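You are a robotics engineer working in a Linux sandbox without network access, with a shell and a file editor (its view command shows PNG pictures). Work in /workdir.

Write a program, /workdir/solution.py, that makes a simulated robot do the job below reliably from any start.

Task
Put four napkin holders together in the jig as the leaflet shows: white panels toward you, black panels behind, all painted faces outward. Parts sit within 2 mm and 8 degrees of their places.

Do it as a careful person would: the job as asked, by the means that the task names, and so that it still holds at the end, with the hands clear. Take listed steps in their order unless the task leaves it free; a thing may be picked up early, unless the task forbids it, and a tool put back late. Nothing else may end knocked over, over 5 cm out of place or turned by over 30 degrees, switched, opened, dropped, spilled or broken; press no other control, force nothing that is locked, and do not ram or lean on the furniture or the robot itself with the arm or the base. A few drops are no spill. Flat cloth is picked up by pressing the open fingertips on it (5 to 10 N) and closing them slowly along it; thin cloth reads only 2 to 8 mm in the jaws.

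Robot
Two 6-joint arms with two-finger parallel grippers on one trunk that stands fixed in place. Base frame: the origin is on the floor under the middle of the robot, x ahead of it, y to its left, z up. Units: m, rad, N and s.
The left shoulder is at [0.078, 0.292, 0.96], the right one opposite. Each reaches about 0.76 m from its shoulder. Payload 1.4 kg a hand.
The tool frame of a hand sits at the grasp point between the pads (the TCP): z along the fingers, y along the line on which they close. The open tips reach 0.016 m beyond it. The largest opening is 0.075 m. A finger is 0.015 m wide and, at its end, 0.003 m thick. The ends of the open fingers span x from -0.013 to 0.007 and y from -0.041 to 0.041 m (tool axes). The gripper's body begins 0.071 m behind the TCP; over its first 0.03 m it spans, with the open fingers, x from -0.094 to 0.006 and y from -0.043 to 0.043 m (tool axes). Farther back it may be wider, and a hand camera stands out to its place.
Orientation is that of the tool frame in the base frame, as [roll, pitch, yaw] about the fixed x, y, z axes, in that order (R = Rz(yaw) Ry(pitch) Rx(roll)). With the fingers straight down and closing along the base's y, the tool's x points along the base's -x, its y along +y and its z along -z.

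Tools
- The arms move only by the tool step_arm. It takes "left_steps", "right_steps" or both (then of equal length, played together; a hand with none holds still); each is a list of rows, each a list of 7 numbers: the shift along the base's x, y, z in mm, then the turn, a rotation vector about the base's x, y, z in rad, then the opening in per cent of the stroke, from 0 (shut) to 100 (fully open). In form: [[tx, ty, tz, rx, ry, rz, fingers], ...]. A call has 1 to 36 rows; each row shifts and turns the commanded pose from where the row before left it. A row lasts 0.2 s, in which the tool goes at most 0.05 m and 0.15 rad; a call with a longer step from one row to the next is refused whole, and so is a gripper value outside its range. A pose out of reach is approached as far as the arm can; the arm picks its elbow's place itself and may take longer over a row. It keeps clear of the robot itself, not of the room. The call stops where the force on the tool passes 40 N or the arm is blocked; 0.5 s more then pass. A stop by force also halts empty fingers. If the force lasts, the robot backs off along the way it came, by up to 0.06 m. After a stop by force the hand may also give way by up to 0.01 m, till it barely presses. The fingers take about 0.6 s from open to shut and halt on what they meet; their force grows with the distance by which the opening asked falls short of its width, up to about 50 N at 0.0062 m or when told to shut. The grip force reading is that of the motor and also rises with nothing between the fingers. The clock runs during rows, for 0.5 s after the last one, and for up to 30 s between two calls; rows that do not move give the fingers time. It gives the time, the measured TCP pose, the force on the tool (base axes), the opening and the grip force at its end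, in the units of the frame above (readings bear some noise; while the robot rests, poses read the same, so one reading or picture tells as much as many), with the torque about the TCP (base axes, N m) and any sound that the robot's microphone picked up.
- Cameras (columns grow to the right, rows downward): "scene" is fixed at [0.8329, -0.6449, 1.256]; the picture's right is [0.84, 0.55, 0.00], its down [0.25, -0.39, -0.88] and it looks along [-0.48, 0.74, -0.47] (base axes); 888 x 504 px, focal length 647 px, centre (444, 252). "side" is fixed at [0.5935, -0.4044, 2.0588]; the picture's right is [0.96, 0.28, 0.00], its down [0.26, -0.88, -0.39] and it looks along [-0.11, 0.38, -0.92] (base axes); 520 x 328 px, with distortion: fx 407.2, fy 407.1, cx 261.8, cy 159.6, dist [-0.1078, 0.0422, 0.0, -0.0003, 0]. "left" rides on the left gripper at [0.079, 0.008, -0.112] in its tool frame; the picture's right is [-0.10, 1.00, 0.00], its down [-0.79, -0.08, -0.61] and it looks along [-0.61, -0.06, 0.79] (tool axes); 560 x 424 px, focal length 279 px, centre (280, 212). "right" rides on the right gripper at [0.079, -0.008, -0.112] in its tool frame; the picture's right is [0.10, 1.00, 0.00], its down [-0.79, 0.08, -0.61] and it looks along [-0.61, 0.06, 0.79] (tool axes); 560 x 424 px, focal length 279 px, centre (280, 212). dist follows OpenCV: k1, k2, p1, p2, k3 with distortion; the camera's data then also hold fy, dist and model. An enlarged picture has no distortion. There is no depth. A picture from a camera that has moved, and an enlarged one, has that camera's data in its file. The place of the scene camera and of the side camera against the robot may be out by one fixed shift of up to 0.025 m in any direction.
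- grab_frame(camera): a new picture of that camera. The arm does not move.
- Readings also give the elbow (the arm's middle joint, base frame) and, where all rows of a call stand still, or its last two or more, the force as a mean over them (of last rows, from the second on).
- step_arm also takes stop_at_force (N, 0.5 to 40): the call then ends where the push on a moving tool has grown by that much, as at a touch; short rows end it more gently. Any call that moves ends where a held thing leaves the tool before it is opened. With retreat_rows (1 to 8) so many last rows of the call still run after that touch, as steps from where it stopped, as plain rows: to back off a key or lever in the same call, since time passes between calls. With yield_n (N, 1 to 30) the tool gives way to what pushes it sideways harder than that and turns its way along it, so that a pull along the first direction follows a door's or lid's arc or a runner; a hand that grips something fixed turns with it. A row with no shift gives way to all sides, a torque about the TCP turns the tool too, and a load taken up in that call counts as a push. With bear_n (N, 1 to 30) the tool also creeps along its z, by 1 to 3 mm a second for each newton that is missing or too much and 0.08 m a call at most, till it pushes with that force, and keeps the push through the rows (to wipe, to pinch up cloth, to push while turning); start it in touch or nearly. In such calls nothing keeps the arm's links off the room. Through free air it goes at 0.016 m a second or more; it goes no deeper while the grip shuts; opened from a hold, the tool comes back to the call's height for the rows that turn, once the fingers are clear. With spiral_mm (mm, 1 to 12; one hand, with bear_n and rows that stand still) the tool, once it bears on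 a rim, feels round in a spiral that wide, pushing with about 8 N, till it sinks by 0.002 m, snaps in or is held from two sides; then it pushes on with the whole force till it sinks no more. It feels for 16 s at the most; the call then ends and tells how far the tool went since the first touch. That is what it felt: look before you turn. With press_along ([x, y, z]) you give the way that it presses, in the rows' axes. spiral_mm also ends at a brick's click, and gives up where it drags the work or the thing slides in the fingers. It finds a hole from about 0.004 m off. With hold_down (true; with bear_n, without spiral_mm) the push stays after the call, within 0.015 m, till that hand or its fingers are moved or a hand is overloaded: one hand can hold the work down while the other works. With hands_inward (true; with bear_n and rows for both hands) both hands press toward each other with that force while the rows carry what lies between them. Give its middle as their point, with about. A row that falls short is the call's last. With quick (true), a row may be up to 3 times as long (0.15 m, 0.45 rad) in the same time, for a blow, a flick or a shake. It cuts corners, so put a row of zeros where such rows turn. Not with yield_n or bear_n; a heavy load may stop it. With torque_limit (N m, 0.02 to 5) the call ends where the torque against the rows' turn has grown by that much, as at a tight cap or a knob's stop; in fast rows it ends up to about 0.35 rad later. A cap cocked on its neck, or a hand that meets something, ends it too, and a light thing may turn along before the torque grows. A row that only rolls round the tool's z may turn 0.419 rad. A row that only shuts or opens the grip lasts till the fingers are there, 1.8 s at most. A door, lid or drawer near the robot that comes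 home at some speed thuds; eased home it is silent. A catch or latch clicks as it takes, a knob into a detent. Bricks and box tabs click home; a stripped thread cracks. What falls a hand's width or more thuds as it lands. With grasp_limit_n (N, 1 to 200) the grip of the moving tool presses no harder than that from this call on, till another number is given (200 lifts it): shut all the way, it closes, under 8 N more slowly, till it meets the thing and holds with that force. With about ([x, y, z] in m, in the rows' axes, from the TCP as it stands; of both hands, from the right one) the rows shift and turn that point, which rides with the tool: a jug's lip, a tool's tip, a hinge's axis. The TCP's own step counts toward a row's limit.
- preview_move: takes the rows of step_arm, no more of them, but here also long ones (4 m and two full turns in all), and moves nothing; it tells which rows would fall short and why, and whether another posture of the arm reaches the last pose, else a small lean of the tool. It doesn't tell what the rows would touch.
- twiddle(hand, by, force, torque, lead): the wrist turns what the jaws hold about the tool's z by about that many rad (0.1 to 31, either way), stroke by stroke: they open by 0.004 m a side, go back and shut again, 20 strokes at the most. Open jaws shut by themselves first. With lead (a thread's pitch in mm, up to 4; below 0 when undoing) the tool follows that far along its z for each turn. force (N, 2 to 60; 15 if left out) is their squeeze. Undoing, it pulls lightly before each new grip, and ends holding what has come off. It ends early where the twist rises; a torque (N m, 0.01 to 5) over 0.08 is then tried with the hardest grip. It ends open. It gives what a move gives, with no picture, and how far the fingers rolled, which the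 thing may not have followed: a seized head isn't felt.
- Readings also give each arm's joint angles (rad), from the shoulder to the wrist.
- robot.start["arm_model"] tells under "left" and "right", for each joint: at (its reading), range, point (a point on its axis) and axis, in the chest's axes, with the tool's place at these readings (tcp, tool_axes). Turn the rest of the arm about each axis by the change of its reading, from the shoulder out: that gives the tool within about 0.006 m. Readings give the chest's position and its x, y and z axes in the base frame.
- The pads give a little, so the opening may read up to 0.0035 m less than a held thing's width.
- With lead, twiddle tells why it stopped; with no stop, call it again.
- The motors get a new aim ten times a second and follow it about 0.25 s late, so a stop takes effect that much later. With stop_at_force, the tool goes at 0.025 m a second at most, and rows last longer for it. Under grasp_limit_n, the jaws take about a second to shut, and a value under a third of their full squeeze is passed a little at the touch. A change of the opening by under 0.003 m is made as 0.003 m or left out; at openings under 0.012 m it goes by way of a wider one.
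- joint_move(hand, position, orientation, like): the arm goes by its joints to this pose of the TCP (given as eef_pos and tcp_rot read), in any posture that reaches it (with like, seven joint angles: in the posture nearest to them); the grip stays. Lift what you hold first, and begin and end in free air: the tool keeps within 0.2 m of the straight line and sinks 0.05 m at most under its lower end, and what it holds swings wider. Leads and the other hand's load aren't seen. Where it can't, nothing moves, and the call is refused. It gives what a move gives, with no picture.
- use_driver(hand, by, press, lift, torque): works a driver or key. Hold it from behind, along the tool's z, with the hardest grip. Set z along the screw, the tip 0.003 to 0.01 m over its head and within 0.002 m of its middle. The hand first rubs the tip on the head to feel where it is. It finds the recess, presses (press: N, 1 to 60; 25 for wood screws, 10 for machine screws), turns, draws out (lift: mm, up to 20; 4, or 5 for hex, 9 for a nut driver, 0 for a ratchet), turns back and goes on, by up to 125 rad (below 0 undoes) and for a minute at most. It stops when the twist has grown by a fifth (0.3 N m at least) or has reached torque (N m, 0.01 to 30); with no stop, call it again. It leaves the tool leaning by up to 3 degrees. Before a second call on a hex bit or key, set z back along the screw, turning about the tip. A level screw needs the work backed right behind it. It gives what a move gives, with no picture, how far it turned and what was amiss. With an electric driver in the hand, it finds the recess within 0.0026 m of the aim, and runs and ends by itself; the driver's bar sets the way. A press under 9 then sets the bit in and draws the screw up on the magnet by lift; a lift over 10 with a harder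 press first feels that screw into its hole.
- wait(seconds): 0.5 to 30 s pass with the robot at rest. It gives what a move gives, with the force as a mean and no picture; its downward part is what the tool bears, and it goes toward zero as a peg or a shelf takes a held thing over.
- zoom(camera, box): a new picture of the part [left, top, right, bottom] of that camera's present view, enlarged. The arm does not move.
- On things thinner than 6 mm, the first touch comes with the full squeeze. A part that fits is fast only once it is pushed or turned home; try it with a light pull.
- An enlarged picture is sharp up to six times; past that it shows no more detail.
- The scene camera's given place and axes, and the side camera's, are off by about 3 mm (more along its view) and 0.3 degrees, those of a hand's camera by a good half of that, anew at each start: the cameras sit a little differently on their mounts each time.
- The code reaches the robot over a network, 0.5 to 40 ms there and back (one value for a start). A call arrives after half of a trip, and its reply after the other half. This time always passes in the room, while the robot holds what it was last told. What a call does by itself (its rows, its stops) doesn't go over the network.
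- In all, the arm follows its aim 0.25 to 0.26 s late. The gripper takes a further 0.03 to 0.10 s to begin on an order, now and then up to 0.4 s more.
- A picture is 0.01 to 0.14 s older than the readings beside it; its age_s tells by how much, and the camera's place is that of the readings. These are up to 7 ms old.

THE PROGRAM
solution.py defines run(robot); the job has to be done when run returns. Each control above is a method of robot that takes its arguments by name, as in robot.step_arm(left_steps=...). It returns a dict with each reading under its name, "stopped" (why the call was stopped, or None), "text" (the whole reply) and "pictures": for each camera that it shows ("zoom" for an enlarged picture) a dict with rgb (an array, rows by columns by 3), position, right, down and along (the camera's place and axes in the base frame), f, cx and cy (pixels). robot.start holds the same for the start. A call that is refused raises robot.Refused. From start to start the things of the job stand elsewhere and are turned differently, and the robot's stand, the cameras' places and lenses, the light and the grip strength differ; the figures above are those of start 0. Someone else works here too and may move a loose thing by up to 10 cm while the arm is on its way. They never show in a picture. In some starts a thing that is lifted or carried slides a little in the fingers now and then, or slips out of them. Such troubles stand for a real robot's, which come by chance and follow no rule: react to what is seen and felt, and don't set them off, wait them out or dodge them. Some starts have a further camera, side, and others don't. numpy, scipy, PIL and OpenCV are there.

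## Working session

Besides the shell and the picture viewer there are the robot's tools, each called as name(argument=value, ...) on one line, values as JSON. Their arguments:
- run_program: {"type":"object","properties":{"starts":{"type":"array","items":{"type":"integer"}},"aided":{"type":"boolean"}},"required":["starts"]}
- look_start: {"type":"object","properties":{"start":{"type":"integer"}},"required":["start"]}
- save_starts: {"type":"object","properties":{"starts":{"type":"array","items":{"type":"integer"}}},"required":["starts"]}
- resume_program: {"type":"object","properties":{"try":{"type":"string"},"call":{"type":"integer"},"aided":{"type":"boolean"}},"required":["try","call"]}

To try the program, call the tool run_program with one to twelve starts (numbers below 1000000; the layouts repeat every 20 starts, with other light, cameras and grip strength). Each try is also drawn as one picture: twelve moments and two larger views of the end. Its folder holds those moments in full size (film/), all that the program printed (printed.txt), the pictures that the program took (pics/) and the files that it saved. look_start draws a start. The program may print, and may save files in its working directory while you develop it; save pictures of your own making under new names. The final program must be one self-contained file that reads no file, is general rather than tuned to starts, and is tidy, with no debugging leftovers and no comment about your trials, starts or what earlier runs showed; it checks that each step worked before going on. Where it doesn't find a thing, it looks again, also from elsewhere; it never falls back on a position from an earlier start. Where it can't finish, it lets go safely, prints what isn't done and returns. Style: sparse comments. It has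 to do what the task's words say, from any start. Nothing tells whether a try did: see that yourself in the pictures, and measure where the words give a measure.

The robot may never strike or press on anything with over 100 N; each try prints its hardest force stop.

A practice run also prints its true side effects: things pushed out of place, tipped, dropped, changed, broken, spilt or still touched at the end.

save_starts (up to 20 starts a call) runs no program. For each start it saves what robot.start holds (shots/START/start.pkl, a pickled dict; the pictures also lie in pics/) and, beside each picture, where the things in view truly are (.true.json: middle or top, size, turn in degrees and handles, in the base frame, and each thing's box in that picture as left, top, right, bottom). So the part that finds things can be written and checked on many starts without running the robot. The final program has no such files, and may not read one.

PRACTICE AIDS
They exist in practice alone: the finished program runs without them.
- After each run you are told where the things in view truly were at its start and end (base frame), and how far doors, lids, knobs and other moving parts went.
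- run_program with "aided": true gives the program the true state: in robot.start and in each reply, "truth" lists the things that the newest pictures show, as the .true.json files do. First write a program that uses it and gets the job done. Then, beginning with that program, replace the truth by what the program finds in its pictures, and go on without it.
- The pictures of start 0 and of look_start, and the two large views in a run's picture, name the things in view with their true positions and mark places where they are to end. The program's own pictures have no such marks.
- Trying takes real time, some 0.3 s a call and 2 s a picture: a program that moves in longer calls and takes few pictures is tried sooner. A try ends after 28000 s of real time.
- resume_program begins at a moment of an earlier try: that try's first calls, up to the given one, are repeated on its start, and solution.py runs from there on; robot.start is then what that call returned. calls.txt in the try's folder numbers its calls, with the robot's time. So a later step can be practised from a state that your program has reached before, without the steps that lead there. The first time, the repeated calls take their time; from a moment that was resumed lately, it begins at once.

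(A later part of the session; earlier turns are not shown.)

```bash
cd /workdir && cat parts/d_arm.py | grep -v '^ *log('
```

```text
# ---------------------------------------------------------------- the arms

SHOULDER, UPPER, FORE, LINK, FLANGE = 0.02, 0.264, 0.25224, 0.074, shift(0.044, 0, 0.1662)
# The elbow stays bent: stretched out, the arm reads its joints' friction as large forces.
LOWEST = np.array([-2.0, -1.45, 0.43, -1.22, -1.45, -1.99])
HIGHEST = np.array([2.0, 1.98, 2.72, 1.72, 1.45, 1.99])
LEVERS = np.array([0.5, 0.5, 0.4, 0.25, 0.2, 0.12])
STROKE = 0.075
TRANSIT = 12 * MM
PALM_SKIN = np.vstack([skin(solid, 30 * MM) for solid in PALM])
LINK_SKINS = [skin(solid, 60 * MM) for solid in LINKS]
FINGER_SKIN = np.vstack([skin(solid, step * MM) for solid, step in zip(finger_solids(0), (9, 16, 30))])


def forward(q):
    """Frames of upper arm, forearm, wrist and tool, from the arm's root."""
    swing, lift, elbow, pitch, yaw, roll = np.moveaxis(q, -1, 0)
    upper = rot("z", swing) @ shift(SHOULDER) @ rot("y", lift)
    fore = upper @ shift(z=UPPER) @ rot("y", elbow)
    wrist = fore @ shift(z=FORE) @ rot("y", pitch) @ shift(z=LINK)
    return upper, fore, wrist, wrist @ rot("x", yaw) @ rot("z", roll) @ FLANGE


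def inverse(T):
    """Joint angles for tool poses; out of reach the elbow comes out negative."""
    x, y, z = np.moveaxis((T @ inv(FLANGE))[..., :3, 3], -1, 0)
    swing = np.arctan2(y, x)
    M = rot("z", -swing) @ T
    tip = np.arctan2(M[..., 0, 2], M[..., 2, 2]) % (2 * math.pi)
    out, up = np.hypot(x, y) - SHOULDER - LINK * np.sin(tip), z - LINK * np.cos(tip)
    cosine = (out ** 2 + up ** 2 - UPPER ** 2 - FORE ** 2) / (2 * UPPER * FORE)
    elbow = np.arccos(np.clip(cosine, -1, 1)) + np.minimum(1 - cosine, 0)
    lift = np.arctan2(out, up) - np.arctan2(FORE * np.sin(elbow), UPPER + FORE * np.cos(elbow))
    yaw, roll = -np.arcsin(np.clip(M[..., 1, 2], -1, 1)), np.arctan2(M[..., 1, 0], M[..., 1, 1])
    return np.stack([swing, lift, elbow, tip - lift - elbow, yaw, roll], -1)


def leeway(q, stretch=False):
    """How far joint angles are from their nearest limit. For far things the elbow may stretch a little more."""
    return np.minimum(q - LOWEST + [0, 0, 0.14 * stretch, 0, 0, 0], HIGHEST - q).min(-1)


def hand_skin(opening):
    """Points on a hand, and the room that each needs: least at the fingertips."""
    finger = FINGER_SKIN + [0, opening / 2, 0]
    points = np.vstack([finger, finger * [1, -1, 1], PALM_SKIN])
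    return points, np.clip(0.09 * (15 * MM - points[:, 2]), 0, 8 * MM)


def damped(step):
    """A correction with its small parts cut down, since each move scatters by about as much."""
    return step * (1 - 0.45 * np.exp(-(step / np.repeat([2.5 * MM, 0.6 * DEG], 3)) ** 2))


class Rig:
    """Kalman filter for where the station stands and how each arm differs from its readings.

    Each arm has joint offsets, sag under its own weight, play that changes as it moves, and a tool offset.
    """
    PLAY = np.array([0.2, 0.15, 0.2, 0.25, 0.3, 0.3]) * DEG
    BACKLASH = np.array([0.15, 0.03, 0.03, 0.05, 0.3, 0.15]) * DEG

    def __init__(self, station, rough):
        arm = np.r_[[2.2 * DEG] * 6, [0.8 * DEG] * 3, self.PLAY, [1 * MM] * 3, [0.2 * DEG] * 3]
        self.station, self.state = station, np.zeros(48)
        place, turn = (25 * MM, 3 * DEG) if rough else (13 * MM, 0.5 * DEG)
        self.cov = np.diag(np.r_[place, place, 2 * MM, 0.05 * DEG, 0.05 * DEG, turn, arm, arm] ** 2)

    def floor(self, state=None):
        """The robot's base frame, seen from the station."""
        return inv(nudged(self.station, (self.state if state is None else state)[:6]))

    @staticmethod
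    def slant(q, own):
        lift, fore, tip = (np.sin(q[..., 1:k].sum(-1)) for k in (2, 3, 4))
        loads = np.stack([0.6 * lift + 0.4 * fore, fore, tip], -1)
        return own[:6] + own[9:15] + (loads * own[6:9]) @ np.eye(6)[1:4]

    def frames(self, arm, q, state=None):
        own = (self.state if state is None else state)[arm.block]
        root = self.floor(state) @ arm.root
        *links, tool = (root @ T for T in forward(q + self.slant(q, own)))
        return *links, tool @ pose(own[15:18], own[18:])

    def joints(self, arm, tool):
        own = self.state[arm.block]
        q = inverse(inv(self.floor() @ arm.root) @ tool @ inv(pose(own[15:18], own[18:])))
        return q - self.slant(q - self.slant(q, own), own)

    def moved(self, arm, change):
        play = np.arange(9, 15) + arm.block.start
        keep = np.ones(len(self.state))
        keep[play] = np.exp(-abs(change) / 0.4 - norm(change) / 2)
        self.state *= keep
        self.cov *= np.outer(keep, keep)
        self.cov[play, play] += (1 - keep[play] ** 2) * self.PLAY ** 2 + np.minimum(abs(change), self.BACKLASH) ** 2

    def sensitivity(self, arm):
        """How the hand camera's pose depends on the state."""
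        def camera(state):
            return self.frames(arm, arm.q, state)[-1] @ arm.mount

        H, plain = np.zeros((6, len(self.state))), camera(0 * self.state)
        for k in np.r_[:6, arm.block]:
            H[:, k] = gap(plain, camera(1e-5 * np.eye(len(self.state))[k])) / 1e-5
        return H

    def loosened(self, arm, angle):
        play, cov = np.arange(9, 15) + arm.block.start, self.cov.copy()
        cov[play, play] += angle ** 2
        return cov

    def absorb(self, arm, cov, H, camera, information):
        gain = cov @ H.T @ inv(np.eye(6) + information @ H @ cov @ H.T) @ information
        before = self.state
        for _ in range(4):
            self.state = before + gain @ (gap(arm.tool @ arm.mount, camera) + H @ (self.state - before))
        cov = cov - gain @ H @ cov
        self.cov = (cov + cov.T) / 2


class Arm:
    def __init__(self, cell, side):
        self.cell, self.robot, self.side = cell, cell.robot, side
        sign = 1 if side == "left" else -1
        self.block = slice(6, 27) if side == "left" else slice(27, 48)
        self.root = cell.chest @ shift(0.06, 0.3 * sign)
        self.rest = np.array([0.35 * sign, -0.2, 1.5, 1.6, 0, 0])
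        self.read(self.robot.start)
        self.lens = View(self.robot.start["pictures"][side])
        self.mount = inv(self.reading) @ self.lens.stated
        self.asked, self.calibrated = STROKE, False
        self.load = self.grasp = self.width = None
        self.barred = []

    def read(self, reply):
        turn = Rotation.from_euler("xyz", reply[self.side + "_tcp_rot"]).as_rotvec()
        self.reading = pose(reply[self.side + "_eef_pos"], turn)
        self.q = inverse(inv(self.root) @ self.reading)
        self.opening = reply[self.side + "_opening"]

    @property
    def tool(self):
        return self.cell.rig.frames(self, self.q)[-1]

    @property
    def cargo(self):
        return None if self.load is None else carry(inv(self.grasp), self.load.skin)

    def joints(self, tool):
        return self.cell.rig.joints(self, tool)

    def bodies(self, q=None):
        *links, tool = self.cell.rig.frames(self, self.q if q is None else q)
        return [Body(finger_solids(round(self.opening, 3)) + PALM, tool)] + [Body([s], T) for s, T in zip(LINKS, links)]

    def room(self, q, bodies, opening=None, cargo=None):
        """Clearance of the arm at each of these joint angles. Cargo is points that ride with the tool."""
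        *links, tool = self.cell.rig.frames(self, q)
        points, margins = hand_skin(self.opening if opening is None else opening)
        if cargo is not None:
            points, margins = np.vstack([points, cargo]), np.r_[margins, np.zeros(len(cargo))]
        limbs = np.hstack([carry(T, points) for T, points in zip(links[1:], LINK_SKINS[1:])])
        room = clearance(np.hstack([carry(tool, points), limbs]), np.r_[margins, [8 * MM] * limbs.shape[1]], bodies)
        for solid, T in zip(LINKS[:2], links):
            local = carry(inv(T) @ tool, points[points[:, 2] > -0.146][::2])
            room = np.minimum(room, 2 * TRANSIT + 4 * (local @ solid.normals.T - solid.offsets).max(2).min(1))
        for posture in self.barred:
            room = np.minimum(room, abs(q - posture) @ LEVERS - 0.04)
        return room

    # -- moving

    def step(self, rows, **options):
        rows = [[*map(float, row[:3] / MM), *map(float, row[3:]), 100 * (self.asked / STROKE)]
                for row in np.array(rows)]
        for k in range(0, len(rows), 36):
            reply = self.robot.step_arm(**{self.side + "_steps": rows[k:k + 36]}, **options)
            self.cell.note(reply)
            if reply["stopped"]:
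                return reply["stopped"]
        return None

    def grip(self, opening):
        before, self.asked = self.asked, min(opening, STROKE)
        if self.asked != before:
            self.step(np.zeros((3, 6)))

    def follow(self, tools, pace, **options):
        """Shift and turn the commanded pose as from each of these tool poses to the next."""
        q, rows = self.joints(np.array(tools)), []
        # At the end of its reach the arm keeps a bend, and gets time to settle.
        q += np.maximum(0.25 - q[:, 2:3], 0) * [0, -0.49, 1, -0.51, 0, 0]
        readings = self.root @ forward(q)[-1]
        for change in map(gap, readings, readings[1:]):
            count = 1 + int(max(norm(change[:3]) / pace, norm(change[3:]) / min(12 * pace, 0.08)))
            rows += [change / count] * count
        return self.step(rows + [np.zeros(6)] * (3 if q[-1, 2] < 0.55 else 0), **options)

    def move(self, goal, pace=15 * MM, **options):
        return self.follow([self.tool, goal], pace, **options)

    def balk(self, q):
        """The arm does not get on towards these joint angles: back off, and shun that way for now."""
        ahead = (q - self.q) / (abs(q - self.q) @ LEVERS)
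        self.barred.append(self.q + 0.04 * ahead)
        self.sweep(self.q - 0.02 * ahead)
        raise Setback(f"the {self.side} arm is held back")

    def steer(self, goal, look, near, tries=4, **options):
        """Move and look in turns till the tool is near its goal."""
        for _ in range(tries):
            start = self.tool
            aim = nudged(start, damped(gap(start, goal())))
            stopped = self.move(aim, **options)
            if not stopped and amiss(self.tool, aim) > max(12 * MM, 0.6 * amiss(start, aim)):
                self.balk(self.joints(aim))
            if look:
                look()
            if stopped or amiss(self.tool, goal()) < near:
                break

    def sweep(self, q):
        """Go straight in joint space, easing in and out."""
        change = q - self.q
        count = 2 + int(max(abs(change) @ LEVERS / 0.04, abs(change).sum() / 0.1))
        shares = np.linspace(0, 1, count + 1)
        shares -= 0.4 * np.sin(2 * math.pi * shares) / (2 * math.pi)
        readings = self.root @ forward(self.q + shares[:, None] * change)[-1]
        return self.step(list(map(gap, readings, readings[1:])))

    def route(self, goal):
        """Joint angles to pass on a free way to the goal, or None."""
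        cargo, bodies = self.cargo, self.cell.obstacles(self)
        ends = self.room(np.array([self.q, goal]), bodies, cargo=cargo)

        def free(a, b):
            line = np.linspace(a, b, 2 + int(abs(b - a) @ LEVERS / 0.015))
            need = np.full(len(line), TRANSIT)
            for q, room in zip((self.q, goal), ends):
                need = np.minimum(need, room - 1 * MM + 0.1 * abs(line - q) @ LEVERS)
            return np.all(self.room(line, bodies, cargo=cargo) >= need)

        if free(self.q, goal):
            return [goal]
        for scatter in (0.12, 0.3, 0.6, 0.06, 0.2, 0.12, 0.3):
            mix = np.clip(random.uniform(-0.3, 1.3, (200, 1)), 0, 1)
            vias = self.q + mix * (goal - self.q) + scatter * (random.normal(size=(200, 6)) - [0, 1, 0, 0, 0, 0])
            vias = vias[leeway(vias) > 0]
            nodes = np.vstack([self.q, goal, vias[self.room(vias, bodies, cargo=cargo) > 1.5 * TRANSIT][:50]])
            lengths = norm((nodes[:, None] - nodes) * LEVERS, axis=2) + 0.05
            lengths[0, 1] = lengths[1, 0] = np.inf
            sound = set()
            for _ in range(120):
                before = dijkstra(lengths, indices=1, return_predecessors=True)[1]
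                if before[0] < 0:
                    break
                way = [0]
                while way[-1] != 1:
                    way.append(before[way[-1]])
                for a, b in zip(way, way[1:]):
                    if (a, b) not in sound and not free(nodes[a], nodes[b]):
                        lengths[a, b] = lengths[b, a] = np.inf
                        break
                    sound.add((a, b))
                else:
                    return nodes[way[1:]]
        return None

    def travel(self, goal, way=None):
        way = self.route(goal) if way is None else way
        if way is None:
            raise Setback(f"no free way for the {self.side} arm")
        for q in way:
            stopped = self.sweep(q)
            if stopped:
                raise Setback(f"the {self.side} arm was stopped on its way: {stopped}")
            if amiss(self.tool, self.cell.rig.frames(self, q)[-1]) > 0.045:
                self.balk(q)
        if abs(goal - self.q) @ LEVERS > 8 * MM:
            self.sweep(goal)

    def park(self):
        if abs(self.rest - self.q) @ LEVERS > 0.04:
            way = self.route(self.rest)
            if way is None:
                self.other.travel(self.other.rest)
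            self.travel(self.rest, way)

    # -- looking

    def place_view(self, view):
        tool = self.tool
        view.T = tool @ self.mount
        view.covers = [Body(finger_solids(round(self.opening, 3)) + PALM[:1], tool, rides=True),
                       self.cell.trunk(), *self.other.bodies()]
        return view

    def shoot(self, box=None):
        return self.place_view(self.cell.shoot(self.side, box))

    def frame(self, points, least=100):
        self.lens.T = self.tool @ self.mount
        return self.lens.box(points, least)

    def calibrate(self):
        """Find the fingertips in the hand's own picture, and from them how the camera is mounted."""
        view = self.shoot([170, 120, 390, 280])
        view.covers = []
        tips = Body(fingertip_solids(self.opening), self.tool)
        result = fit_body([view], tips, self.cell.scene(), spread(2.2, 0.05))
        if result.share > 0.7 and result.count > 40:
            self.mount, self.calibrated = inv(tips.T) @ view.T, True
            self.cell.rig.cov = self.cell.rig.loosened(self, 0.5 * DEG)

    def locate(self, box=None):
        """Take a picture and correct the arm's place by the station's edges in it."""
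        cell, rig, view = self.cell, self.cell.rig, self.shoot(box)
        H = rig.sensitivity(self)
        for doubt in (0.03 * DEG, 0.7 * DEG, 1.5 * DEG):
            cov = rig.loosened(self, doubt)
            self.place_view(view).covers += [Body(arm.load.solids, arm.load.T, arm is self)
                                             for arm in cell.arms if arm.load]
            result = fit_camera(view, [cell.station], cell.scene(), H @ cov @ H.T + spread(0.3, 0.06))
            unsure = np.trace((H @ cov @ H.T)[:3, :3]) > (12 * MM) ** 2
            view.placed = result.share > 0.55 and result.count > (170 if unsure else 40)
            if view.placed:
                rig.absorb(self, cov, H, view.T, result.information)
                cell.sync()
            if view.placed or result.total < 80:
                break
        return self.place_view(view)

    def viewpoints(self, target, span=(0.18, 0.3), facing=(0, 0, 1), bodies=()):
        """Joint angles from which the camera has a clear sight of the target points, best first."""
        count, middle, facing = 6000, np.mean(target, axis=0), facing / norm(facing)
        away = facing + random.normal(size=(count, 3)) * random.uniform(0.1, 0.8, (count, 1))
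        away /= norm(away, axis=1)[:, None]
        distance = span[0] + (span[1] - span[0]) * random.exponential(0.6, count)
        eye = middle + away * distance[:, None]
        bearing, dip = np.arctan2(away[:, 1], away[:, 0]), np.arccos(away[:, 2]) - math.pi
        camera = shift(*eye.T) @ rot("z", bearing) @ rot("y", dip)
        camera = camera @ rot("z", random.uniform(-math.pi, math.pi, count)) @ rot("x", -0.38)
        q = self.joints(camera @ inv(self.mount))
        cost = (2 * (1 - away @ facing) + 6 * np.maximum(distance - span[1], 0) + distance
                + 0.4 * abs(q - self.q) @ LEVERS + 0.1 * abs(q[:, 4]))
        order = [k for k in np.argsort(cost) if leeway(q[k]) > 0.05]
        obstacles = self.cell.obstacles(self) + list(bodies)
        for batch in np.array_split(order, len(order) // 100 + 1) if order else []:
            for k, room in zip(batch, self.room(q[batch], obstacles, cargo=self.cargo)):
                sight = np.linspace(eye[k], target, 40)[:-2].reshape(1, -1, 3)
                if room > 1.6 * TRANSIT and away[k] @ facing > 0.3 and clearance(sight, 0, obstacles, 1 * MM)[0] > 0:
                    yield q[k]

    def face(self, target, **wishes):
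        """Go where the target points are in sight, and look."""
        draws = itertools.chain.from_iterable(self.viewpoints(target, **wishes) for _ in range(6))
        for q in itertools.islice(draws, 5):
            way = self.route(q)
            if way is not None:
                self.travel(q, way)
                return self.locate()
        raise Setback(f"the {self.side} hand has no view of it")
```

```bash
cd /workdir && cat parts/e_cell.py | grep -v '^ *log('
```

```text
# ---------------------------------------------------------------- finding things

FIELD = np.stack(np.meshgrid(np.arange(-0.57, 0.57, 0.003), np.arange(-0.23, 0.3, 0.003), 0.012), -1)[:, :, 0]
CORNERS = np.array([(1, 1, 0), (-1, 1, 0), (-1, -1, 0), (1, -1, 0)])
RACKS = [(kind, shift(x, y, 0.0115)) for kind, x in (("white", -0.23), ("black", 0.23))
         for y in (-0.072, -0.024, 0.024, 0.072)]


class Part(Body):
    def __init__(self, kind, T, racked=False):
        super().__init__(SHAPES[kind], T)
        self.kind, self.skin = kind, SKINS[kind]
        self.racked, self.seat = racked, None
        self.half = np.array([50, 25, 2.75] if kind == "base" else [50, 34.5, 1.45]) * MM

    @property
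    def top(self):
        """The frame of the face that looks up."""
        return max((self.T @ face for face in FACES[self.kind]), key=lambda T: T[2, 2])

    @property
    def underside(self):
        """Points all over the lower face, in the frame of the top."""
        extent = self.half * [1, 1, 2] - [1.5 * MM, 1.5 * MM, 0]
        return grid(np.linspace(-1, 1, 25), np.linspace(-1, 1, 13), -1).T * extent

    @property
    def on_table(self):
        return self.top[2, 3] < 2 * self.half[2] + 2 * MM

    def level(self):
        """The nearest pose in which the faces are level."""
        top = self.top
        return shift(*top[:3, 3]) @ rot("z", math.atan2(top[1, 0], top[0, 0])) @ inv(top) @ self.T


def matches(layers, points, reach, count):
    """Level poses, best first, at which score maps are high on some areas of a pattern and low on others.

    A layer is a map and a function that gives these two areas from the pattern's |x| and |y|.
    """
    pitch = points[0, 1, 0] - points[0, 0, 0]
    x, y = np.meshgrid(*[np.arange(-int(reach / pitch), int(reach / pitch) + 1) * pitch] * 2)
    angles = np.arange(0, math.pi, 5 * DEG)
    merits = np.zeros((len(angles), *points.shape[:2]))
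    for merit, c, s in zip(merits, np.cos(angles), np.sin(angles)):
        for score, areas in layers:
            high, low = areas(abs(c * x + s * y), abs(c * y - s * x))
            kernel = 0.65 * high / high.sum() - 0.35 * low / low.sum()
            merit += cv2.filter2D(np.float32(score), -1, kernel, borderType=cv2.BORDER_CONSTANT)
    for _ in range(count):
        k, row, column = np.unravel_index(merits.argmax(), merits.shape)
        yield shift(*points[row, column]) @ rot("z", angles[k]), merits[k, row, column]
        merits[:, norm(points - points[row, column], axis=2) < 0.04] = -1


def framed(half_length, half_width, band):
    def areas(x, y):
        beyond = np.maximum(x - half_length, y - half_width)
        return beyond < 0, (beyond >= 0) & (beyond < band)
    return areas


def bare_table(x, y):
    covered = (y < 0.092) & ((x < 0.135) | (abs(x - 0.23) < 0.063) | (abs(x - 0.375) < 0.045))
    return (x < 0.47) & (y < 0.15) & ~covered, covered


def tone(rgb):
    """Colour features in which shade counts for less than hue."""
    r, g, b = np.moveaxis(np.log(np.asarray(rgb) + 10.0), -1, 0)
    return np.stack([r - g, b - g, 0.5 * g], -1)


def likeness(seen, expected, colour):
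    """From -1 where a pixel looks as expected to 1 where it has this colour."""
    seen, expected, colour = tone(seen), tone(expected), tone(colour)
    contrast = ((colour - expected) ** 2).sum(-1)
    score = (((seen - expected) ** 2).sum(-1) - ((seen - colour) ** 2).sum(-1)) / (contrast + 1e-6)
    return np.clip(1.5 * score, -1, 1) * (contrast > 0.04)


def balanced(view):
    """The picture, scaled so that the table has its usual green."""
    pixels = view.rgb[::4, ::4].reshape(-1, 3)
    green = pixels[(pixels[:, 1] > 1.2 * pixels[:, 0]) & (pixels[:, 1] > 1.12 * pixels[:, 2]) & (pixels[:, 1] > 40)]
    return GREEN / np.percentile(green, 60, axis=0) if len(green) > 100 else np.ones(3)


def streaks(image):
    """For each of twelve bearings, how plainly a straight edge runs through each pixel."""
    x, y = np.meshgrid(*[np.arange(-12, 13)] * 2)
    shade, strength = np.log(image + 15), []
    for bearing in np.arange(12) * 15 * DEG:
        c, s = math.cos(bearing), math.sin(bearing)
        kernel = (c * y - s * x) * np.exp(-((c * y - s * x) / 1.6) ** 2 - ((c * x + s * y) / 9) ** 2)
        strength.append(norm(cv2.filter2D(shade, -1, kernel / kernel[kernel > 0].sum()), axis=2))
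    strength = np.array(strength)
    return np.clip(strength / 0.2 - 0.8, 0, 1) * (strength > 0.8 * strength.max(0))


class Traces:
    """The edges in a picture that the known things do not account for."""
    MOOT = 0.25

    def __init__(self, view, scene):
        pixels = np.stack(np.meshgrid(*(np.arange(n, dtype=float) for n in view.size)), -1)
        self.view = view
        self.depth, colour, owner = view.cast(pixels, scene + view.covers)
        foreign = maximum_filter((owner == 1) | (owner >= len(scene)) | view.overshoots(pixels, self.depth), 9)
        moot = maximum_filter(streaks(colour) > 0.3, (1, 7, 7)) | foreign
        fresh = np.float32(streaks(view.rgb) * ~moot)
        self.maps = {width: np.maximum(uniform_filter(maximum_filter(fresh, (1, width, width)),
                                                      (1, width // 2, width // 2)),
                                       self.MOOT * moot) for width in (19, 11, 5)}

    def match(self, corners, width):
        """How well the picture bears out each of these outlines; zero where it tells nothing."""
        share = (np.arange(6)[:, None] + 0.5) / 6
        pixels, depth = self.view.project(corners)
        points = np.float32(np.concatenate([pixels, depth[..., None]], -1))
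        sides = np.roll(points, -1, axis=1) - points
        bearing = np.rint(np.arctan2(sides[..., 1], sides[..., 0]) / (15 * DEG)).astype(int)[..., None] % 12
        (a, b), (c, d) = np.moveaxis(sides[:, :2, :2], 0, -1)
        broad = np.minimum(abs(a * d - b * c) / (a * a + b * b + c * c + d * d + 1) / 0.15, 1)
        points = points[:, :, None] + share * sides[:, :, None]
        column, row = np.moveaxis(np.clip(points[..., :2], 0, self.view.size - 1).astype(int), -1, 0)
        shown = self.view.holds(points[..., :2]) & (points[..., 2] < self.depth[row, column] + 4 * MM)
        return broad * np.mean(shown * (self.maps[width][bearing, row, column] - self.MOOT), axis=(1, 2))


def outlines(traces, half, spots):
    """Poses, best first, of a rectangle with these half sides that lies or leans near the spots and fits the traces."""
    def merit(poses, width):
        points = carry(poses, CORNERS * half)
        return sum(trace.match(points, width) for trace in traces) + 30 * np.minimum(points[..., 2].min(1) + 2 * MM, 0)

    poses = []
    for batch in np.array_split(spots, len(spots) // 20000):
        heading, spin = random.uniform(-math.pi, math.pi, (2, len(batch)))
        tries = rot("z", heading) @ rot("x", random.uniform(0, 1.25, len(batch)) ** 2)
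        tries = tries @ rot("z", np.where(random.uniform(size=len(batch)) < 0.5, 0, spin))
        tries[:, :3, 3] = batch - carry(tries, CORNERS * half)[..., 2].min(1, keepdims=True) * [0, 0, 1]
        poses.append(tries[np.argsort(-merit(tries, 19))[:60]])
    poses = np.vstack(poses)
    for width, count in ((19, 400), (11, 150), (5, 60)):
        for _ in range(6):
            steps = random.normal(size=(len(poses), 24, 6)) * random.uniform(size=(len(poses), 24, 1)) * width
            steps[:, 0] = 0
            tries = np.repeat(poses, 24, axis=0)
            tries[:, :3, 3] += steps[..., :3].reshape(-1, 3) * 0.4 * MM
            turns = Rotation.from_rotvec(steps[..., 3:].reshape(-1, 3) * 0.6 * DEG).as_matrix()
            tries[:, :3, :3] = turns @ tries[:, :3, :3]
            merits = merit(tries, width).reshape(-1, 24)
            poses = tries[np.arange(len(poses)) * 24 + merits.argmax(1)]
        poses = poses[np.argsort(-merits.max(1))[:count]]
    poses = poses[merit(poses, 5) > 0.35]
    while len(poses):
        yield poses[0]
        same = (norm((poses - poses[0])[:, :3, 3], axis=1) < 0.01) & (abs(poses[:, :3, 2] @ poses[0, :3, 2]) > 0.97)
        poses = poses[~same]


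def looks_right(part, views, scene):
    """Whether the pictures show paint and raw board on those faces of a part that should have them."""
    votes = [np.zeros(0, bool)]
    for view, (face, raw) in itertools.product(views, zip(FACES[part.kind], (False, True))):
        points = carry(part.T @ face, grid(np.linspace(-0.85, 0.85, 12), np.linspace(-0.8, 0.8, 8), 0).T * part.half)
        points = points[view.shows(points, scene + [part])]
        sight = (view.T - part.T @ face)[:3, 3]
        if len(points) > 20 and (part.T @ face)[:3, 2] @ sight > 0.25 * norm(sight):
            r, _, b = (view.sample(view.project(points)[0][None])[0] * balanced(view)).T
            votes.append(np.full(len(points), (np.mean(r + 8 > 1.55 * (b + 8)) > 0.7) == raw))
    votes = np.concatenate(votes)
    return len(votes) > 0 and votes.mean() > 0.7


class Cell:
    """The robot, and all that is known of what stands before it."""

    def __init__(self, robot):
        self.robot, self.rig = robot, None
        self.chest = shift(*robot.start["chest position"])
        self.unseen = np.where(abs(FIELD[..., 0]) < 0.48, 1, 0.2)
        self.hints = np.zeros_like(self.unseen)
        self.station = Body(station_solids())
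        # Till the leaflet is found, the hands keep out of all the room where it may stand.
        self.leaflet = self.keep_out = Body(leaflet_solids(330), shift(y=0.11))
        self.arms = left, right = Arm(self, "left"), Arm(self, "right")
        left.other, right.other = right, left
        self.parts = [Part(kind, T, racked=True) for kind, T in RACKS]

    def note(self, reply):
        for arm in self.arms:
            before = arm.q
            arm.read(reply)
            if self.rig:
                self.rig.moved(arm, arm.q - before)
        self.sync()
        for arm in self.arms:
            if arm.load and arm.opening < max(1 * MM, arm.width - 8 * MM):
                part, arm.load = arm.load, None
                self.lose(part)

    def forget(self, part):
        """Count a part as missing, most likely near where it last was."""
        self.parts.remove(part)
        self.unseen = 0.1 + np.exp(-(norm(FIELD[..., :2] - part.T[:2, 3], axis=2) / 0.1) ** 2) * 5

    def lose(self, part):
        self.forget(part)
        raise Setback(f"a {part.kind} part is no longer where it was")

    def wait(self, seconds):
        self.note(self.robot.wait(seconds=seconds))

    def sync(self):
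        for arm in self.arms:
            if arm.load:
                arm.load.T = arm.tool @ inv(arm.grasp)

    def shoot(self, camera, box=None):
        if box is None:
            return View(self.robot.grab_frame(camera=camera)["pictures"][camera])
        return View(self.robot.zoom(camera=camera, box=[float(x) for x in box])["pictures"]["zoom"])

    def scene(self, *without):
        held = [arm.load for arm in self.arms]
        return [self.station, self.leaflet] + [part for part in self.parts if part not in held + list(without)]

    def trunk(self):
        return Body(TRUNK, self.rig.floor() @ self.chest)

    def obstacles(self, arm, *without):
        load = [arm.other.load] if arm.other.load and arm.other.load not in without else []
        return self.scene(*without) + [self.trunk()] + arm.other.bodies() + load

    def spot_station(self, view, doubt):
        """The station's pose in the robot's base frame, if this picture shows it."""
        points = np.stack(np.meshgrid(np.arange(0.1, 1.0, 0.005), np.arange(-0.8, 0.8, 0.005),
                                      TABLE_HEIGHT + 0.014), -1)
        points, view.T = points[:, :, 0], view.stated
        pixels, depth = view.project(points)
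        r, g, b = np.moveaxis(view.sample(pixels) * balanced(view), -1, 0)
        wood = (r > 1.05 * g) & (g > 0.7 * r) & (b < 0.65 * r) & (r > 90)
        shown = view.holds(pixels) & (depth > 0)
        layers = [(np.where(wood, 1, -1) * shown, framed(0.135, 0.095, 0.03)),
                  (np.where((g > 1.15 * r) & (g > 1.1 * b), 1.5, -1.5) * shown, bare_table)]
        for T, _ in matches(layers, points, 0.5, 4):
            T = T @ shift(z=-0.014) @ rot("z", 0 if T[:2, 1] @ T[:2, 3] > 0 else math.pi)
            view.T = inv(T) @ view.stated
            whole = Body(self.station.solids + [moved(solid, part.T) for part in self.parts for solid in part.solids])
            for prior in (doubt, spread(3, 1)):
                result = fit_body([view], whole, [], prior)
            found = T @ whole.T
            if result.share > 0.45 and result.count > 120:
                return shift(*found[:2, 3], TABLE_HEIGHT) @ rot("z", math.atan2(found[1, 0], found[0, 0]))
        return None

    def find_station(self):
        station = self.spot_station(View(self.robot.start["pictures"]["scene"]), spread(12, (0.4, 0.4, 2)))
        rough = station is None
        for swing in (0, -0.5, 0.5):
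            for arm in self.arms:
                if station is None:
                    arm.sweep(arm.rest * [0, 1, 1, 1, 1, 1] + [swing, 0.2, -0.2, -0.3, 0, 0])
                    station = self.spot_station(self.shoot(arm.side), spread(10, 3))
        if station is None:
            raise Setback("the jig is not to be seen")
        self.rig = Rig(station, rough)

    def scene_view(self):
        view = self.shoot("scene")
        view.T = self.rig.floor() @ view.stated
        view.covers = [body for arm in self.arms for body in arm.bodies()] + [self.trunk()]
        view.placed = fit_camera(view, [self.station], self.scene(), spread(14, 0.4)).share > 0.45
        return view

    def find_leaflet(self, views):
        """Place the leaflet by its edges, if they show well enough. Gives its likeliest place by colour."""
        x, y, yaw = grid(np.arange(-0.16, 0.17, 0.01), np.arange(0.09, 0.33, 0.008), np.arange(-24, 25, 3) * DEG)
        tries = shift(x, y) @ rot("z", yaw)
        along, up = grid(np.linspace(-0.2, 0.2, 9), [0.03, 0.1, 0.2, 0.35, 0.6])
        face = np.c_[along, up * 0.134, up * 0.265]
        beside = np.vstack([face[abs(along) > 0.19] * [1.1, 1, 1], face[up < 0.05] * [1, 0, 0] - [0, 0.01, 0]])
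        merit = 0
        for view in views:
            pixels = np.stack(np.meshgrid(*(np.arange(0, n, 4.0) for n in view.size)), -1)
            uncovered = view.cast(pixels, view.covers)[2] < 0
            score = likeness(view.sample(pixels) * balanced(view), GREEN, WHITE) * uncovered
            for points, sign in ((face, 1), (beside, -1)):
                pixels, depth = view.project(carry(tries, points))
                column, row = np.moveaxis(np.clip(pixels, 0, view.size - 4).astype(int) // 4, -1, 0)
                merit += sign * (score[row, column] * view.holds(pixels) * (depth > 0)).mean(1)
        scene, most = [body for body in self.scene() if body is not self.leaflet], 30
        # Colour tells little about how far along its own foot the leaflet stands.
        likeliest = tries[np.argmax(merit)]
        for T in (*likeliest @ shift(np.array([0, -0.035, 0.035, -0.07, 0.07])), self.leaflet.T):
            leaflet = Body(leaflet_solids(), T)
            result = fit_body(views, leaflet, scene, spread((12, 6, 0.5), (0.2, 0.2, 2)))
            if result.share > 0.4 and result.count > most:
                self.leaflet, most = leaflet, result.count
        return likeliest

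    def seek_leaflet(self):
        """Look at the leaflet itself if its place is still open. Failing its edges, its colour has to tell."""
        if self.leaflet is not self.keep_out:
            return
        views = [self.scene_view()]
        for arm, side in zip(self.arms, (-1, 1)):
            with contextlib.suppress(Setback):
                arm.other.park()
                views.append(arm.face([[0.13 * side, 0.06, 0.06]], span=(0.3, 0.36), facing=(0, -0.7, 0.7)))
        views = [view for view in views if view.placed]
        if len(views) > 1:
            likeliest = self.find_leaflet(views)
            if self.leaflet is self.keep_out:
                self.leaflet = Body(leaflet_solids(285), likeliest @ shift(y=-0.015))

    def loose(self, kind=None):
        return [part for part in self.scene()[2:] if not part.seat and kind in (None, part.kind)]

    def refit(self, part, views, priors, others=()):
        """Correct a part's pose from pictures: True if it is there, False if it is gone, None if it is hidden.

        Wider priors are tried only where the first fit is poor, and other poses to start from where all fail.
        """
        before, held, best = part.T, [arm.load for arm in self.arms if arm.load], None
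        scene = self.scene() + held
        # An empty pocket has the outline of a lying base.
        least, count = 0.6 if part.kind == "base" and part not in held else 0.45, 20
        for prior in priors:
            part.T = before
            result = fit_body(views, part, scene, prior)
            if result.share > least and result.count > count:
                best, least, count = part.T, result.share + 0.1, result.count
                if result.share > 0.65:
                    break
        for part.T in others if best is None else ():
            other = fit_body(views, part, scene, priors[-1])
            if other.share > 0.6 and other.count > count:
                best, count = part.T, other.count
                if other.share > 0.85:
                    break
        part.T = before if best is None else best
        return True if best is not None else False if result.against > 35 and result.share < 0.33 else None

    def ground(self, part, view):
        """One picture tells distance poorly: slide a lying part along the line of sight till it rests on something."""
        if part.top[2, 2] > math.cos(1.5 * DEG):
            part.T = part.level()
        sight = (part.top - view.T)[:3, 3]
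        if part.top[2, 2] < 0.8 or sight[2] > -0.2 * norm(sight):
            return
        slides = np.arange(5, -12, -0.25)[:, None] * MM * sight / sight[2]
        touching = clearance(carry(part.top, part.underside) + slides[:, None], 0, self.scene(part)) < 0.1 * MM
        if touching.any() and not touching[0]:
            before, part.T = part.T, shift(*slides[touching.argmax()]) @ part.T
            if not self.refit(part, [view], [spread((2, 2, 0.1), (0.1, 0.1, 2))]):
                part.T = before

    def missing(self):
        return [kind for kind in SHAPES if sum(part.kind == kind for part in self.parts) < 4]

    def try_lying(self, view, kind, face, T):
        """The part of this kind that lies with this face up about where the picture shows T, if there is one."""
        ray = np.r_[(T - view.T)[:3, 3] / (T - view.T)[2, 3], 0, 0, 0]
        best, most = None, 55
        for lowest, turn in itertools.product((0.003, 0.014, 0.022), [0] if kind == "base" else [0, math.pi]):
            if best is not None and not turn:
                break
            for height in np.arange(lowest, 0.04, 0.001):
                part = Part(kind, nudged(T, ray * (height - T[2, 3])) @ rot("z", turn) @ inv(face))
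                if clearance(carry(part.T, part.skin)[None], 0, self.scene()[:1] + self.loose("base"))[0] > -0.5 * MM:
                    break
            fit_body([view], part, self.scene(), spread((4, 4, 1), (8, 8, 4), T) + np.outer(ray, ray) * (6 * MM) ** 2)
            result = fit_body([view], part, self.scene(), spread(2, 4))
            middle = (part.T @ face)[:3, 3]
            twin = any(norm(other.top[:3, 3] - middle) < 0.025 for other in self.loose(kind))
            known = twin or clearance(middle[None, None], 0, self.parts)[0] < 2 * MM
            if result.share > (0.7 if kind == "base" else 0.6) and result.count > most and not known:
                best, most = part, result.count
        if best is None or kind == "base":
            return best
        # A shaded tray or rack can pass for a panel, but it has no edges beyond the known ones.
        novelty = Traces(view, self.scene()).match(carry(best.top[None], CORNERS * best.half), 5)[0]
        return None if novelty < 0.2 else best

    def signs(self, view):
        """Where a picture shows the table, and how much it looks there like each face of each missing kind."""
        pixels, depth = view.project(FIELD)
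        met, expected, owner = view.cast(pixels, self.scene() + view.covers)
        visible = view.holds(pixels) & (depth > 0) & (met > depth - 0.03) & (owner < len(self.scene())) & (owner != 1)
        seen = view.sample(pixels) * balanced(view)
        return visible, [(kind, face, likeness(seen, expected, colour) * visible)
                         for kind in self.missing() for face, colour in zip(FACES[kind], (PAINT[kind], WOOD))]

    def tally(self, view):
        """Note how much of the table this picture covers, and where it hints at a missing part."""
        visible, signs = self.signs(view)
        covered = minimum_filter(visible & (FIELD[..., 1] > TABLE_EDGE), 5)
        self.unseen *= np.where(covered, 0.25, 1)
        self.hints *= ~covered
        for *_, score in signs:
            self.hints = np.maximum(self.hints, covered * minimum_filter(score, 5))

    def discover(self, view):
        """Update the loose parts from this picture."""
        for part in self.loose():
            if not part.racked and self.refit(part, [view], [spread(2, 2), spread(5, 5)]) is False:
                self.parts.remove(part)
        for kind, face, score in self.signs(view)[1]:
            pattern = framed(0.05, 0.025 if kind == "base" else 0.035, 0.012)
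            for T, merit in matches([(score, pattern)], FIELD, 0.081, 5):
                if merit < 0.33 or kind not in self.missing():
                    break
                self.parts += filter(None, [self.try_lying(view, kind, face, T)])
        for part in self.loose():
            if not part.racked and view.shows(part.top[None, :3, 3], self.scene())[0]:
                self.ground(part, view)
        self.tally(view)

    def rummage(self, views, around, haunts):
        """Seek the missing parts by their outlines, however they lie or lean, and in the haunts they may slide into."""
        scene = self.scene()
        traces = [Traces(view, scene) for view in views]
        spots = around * [1, 1, 0] + random.uniform((-1, -1, 0), 1, (200000, 3)) ** [1, 1, 3] * [0.13, 0.13, 0.09]
        for kind in self.missing():
            part, best, most = Part(kind, np.eye(4)), None, 50
            middle = FACES[kind][0] @ shift(z=-part.half[2])
            flips, turns = grid((0, math.pi), [0] if kind == "base" else (0, math.pi))
            ways = rot("x", flips) @ rot("z", turns) @ inv(middle)
            tries = [T @ way for T in itertools.islice(outlines(traces, part.half, spots), 5) for way in ways]

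            def plausible():
                known = clearance((part.T @ middle)[None, None, :3, 3], 0, self.parts)[0] < 2 * MM
                return not known and looks_right(part, views, scene)

            for part.T in tries + [T for owner, T in haunts if owner == kind]:
                if plausible():
                    for prior in (spread(3, 4), spread(1, 1.5)):
                        result = fit_body(views, part, scene, prior)
                    free = clearance(carry(part.T, part.skin)[None], 0, scene[1:])[0]
                    if free > -5 * MM and result.share > 0.62 and result.count * result.share > most and plausible():
                        best, most = part.T, result.count * result.share
            if best is not None:
                self.parts.append(Part(kind, best))

    def nearest_arms(self, point):
        floor = self.rig.floor()
        return sorted(self.arms, key=lambda arm: norm((floor @ arm.root)[:2, 3] - point[:2]) + bool(arm.load))

    def search(self, haunts):
        """Look over the table for the missing parts, first where they are most likely."""
        views, overview, patience = [], self.scene_view(), 0.1
        if overview.placed:
            self.tally(overview)
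        for count in range(14):
            worth = self.unseen + 200 * self.hints * (self.unseen + patience)
            worth *= (FIELD[..., 1] < 0.2) & (FIELD[..., 1] > TABLE_EDGE)
            worth = cv2.GaussianBlur(worth, (0, 0), 20, borderType=cv2.BORDER_CONSTANT)
            spot = FIELD[np.unravel_index(worth.argmax(), worth.shape)]
            fading = np.where(norm(FIELD - spot, axis=2) < 0.08, 0.5, 1)
            self.unseen, patience = self.unseen * fading, patience * fading
            # From above, a panel that stands shows only its edge.
            slanted = count % 2 and "base" not in self.missing()
            facing = np.array([0, -slanted, 1.0]) + random.normal(size=3) * [0.3, 0.2, 0]
            for arm in self.nearest_arms(spot):
                with contextlib.suppress(Setback):
                    arm.other.park()
                    view = arm.face([spot * [1, 1, 0] + [0, 0, 0.04]], span=(0.23, 0.3), facing=facing)
                    self.discover(view)
                    views += [view] if view.placed else []
                    break
            if self.missing() and len(views) > 1:
                self.rummage(views[-3:], spot, haunts)
            if not self.missing():
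                return
        raise Setback(f"a {self.missing()[0]} part is not to be found")

    def survey(self):
        """Find the jig and the leaflet, and teach each hand's camera where it is."""
        self.find_station()
        views = [view for view in [self.scene_view()] if view.placed]
        if views:
            self.find_leaflet(views)
        for arm in self.nearest_arms(np.zeros(3))[::-1]:
            for attempt in range(4):
                arm.other.park()
                view = arm.face([[0, 0, 0.04]], span=(0.3, 0.36))
                if view.placed and not arm.calibrated:
                    self.discover(view)
                    arm.calibrate()
                    view = arm.locate()
                if view.placed and (arm.calibrated or attempt > 1):
                    break
            else:
                raise Setback(f"the {arm.side} hand's camera does not make out the jig")
            views.append(view)
            self.find_leaflet(views)
            self.discover(view)
```

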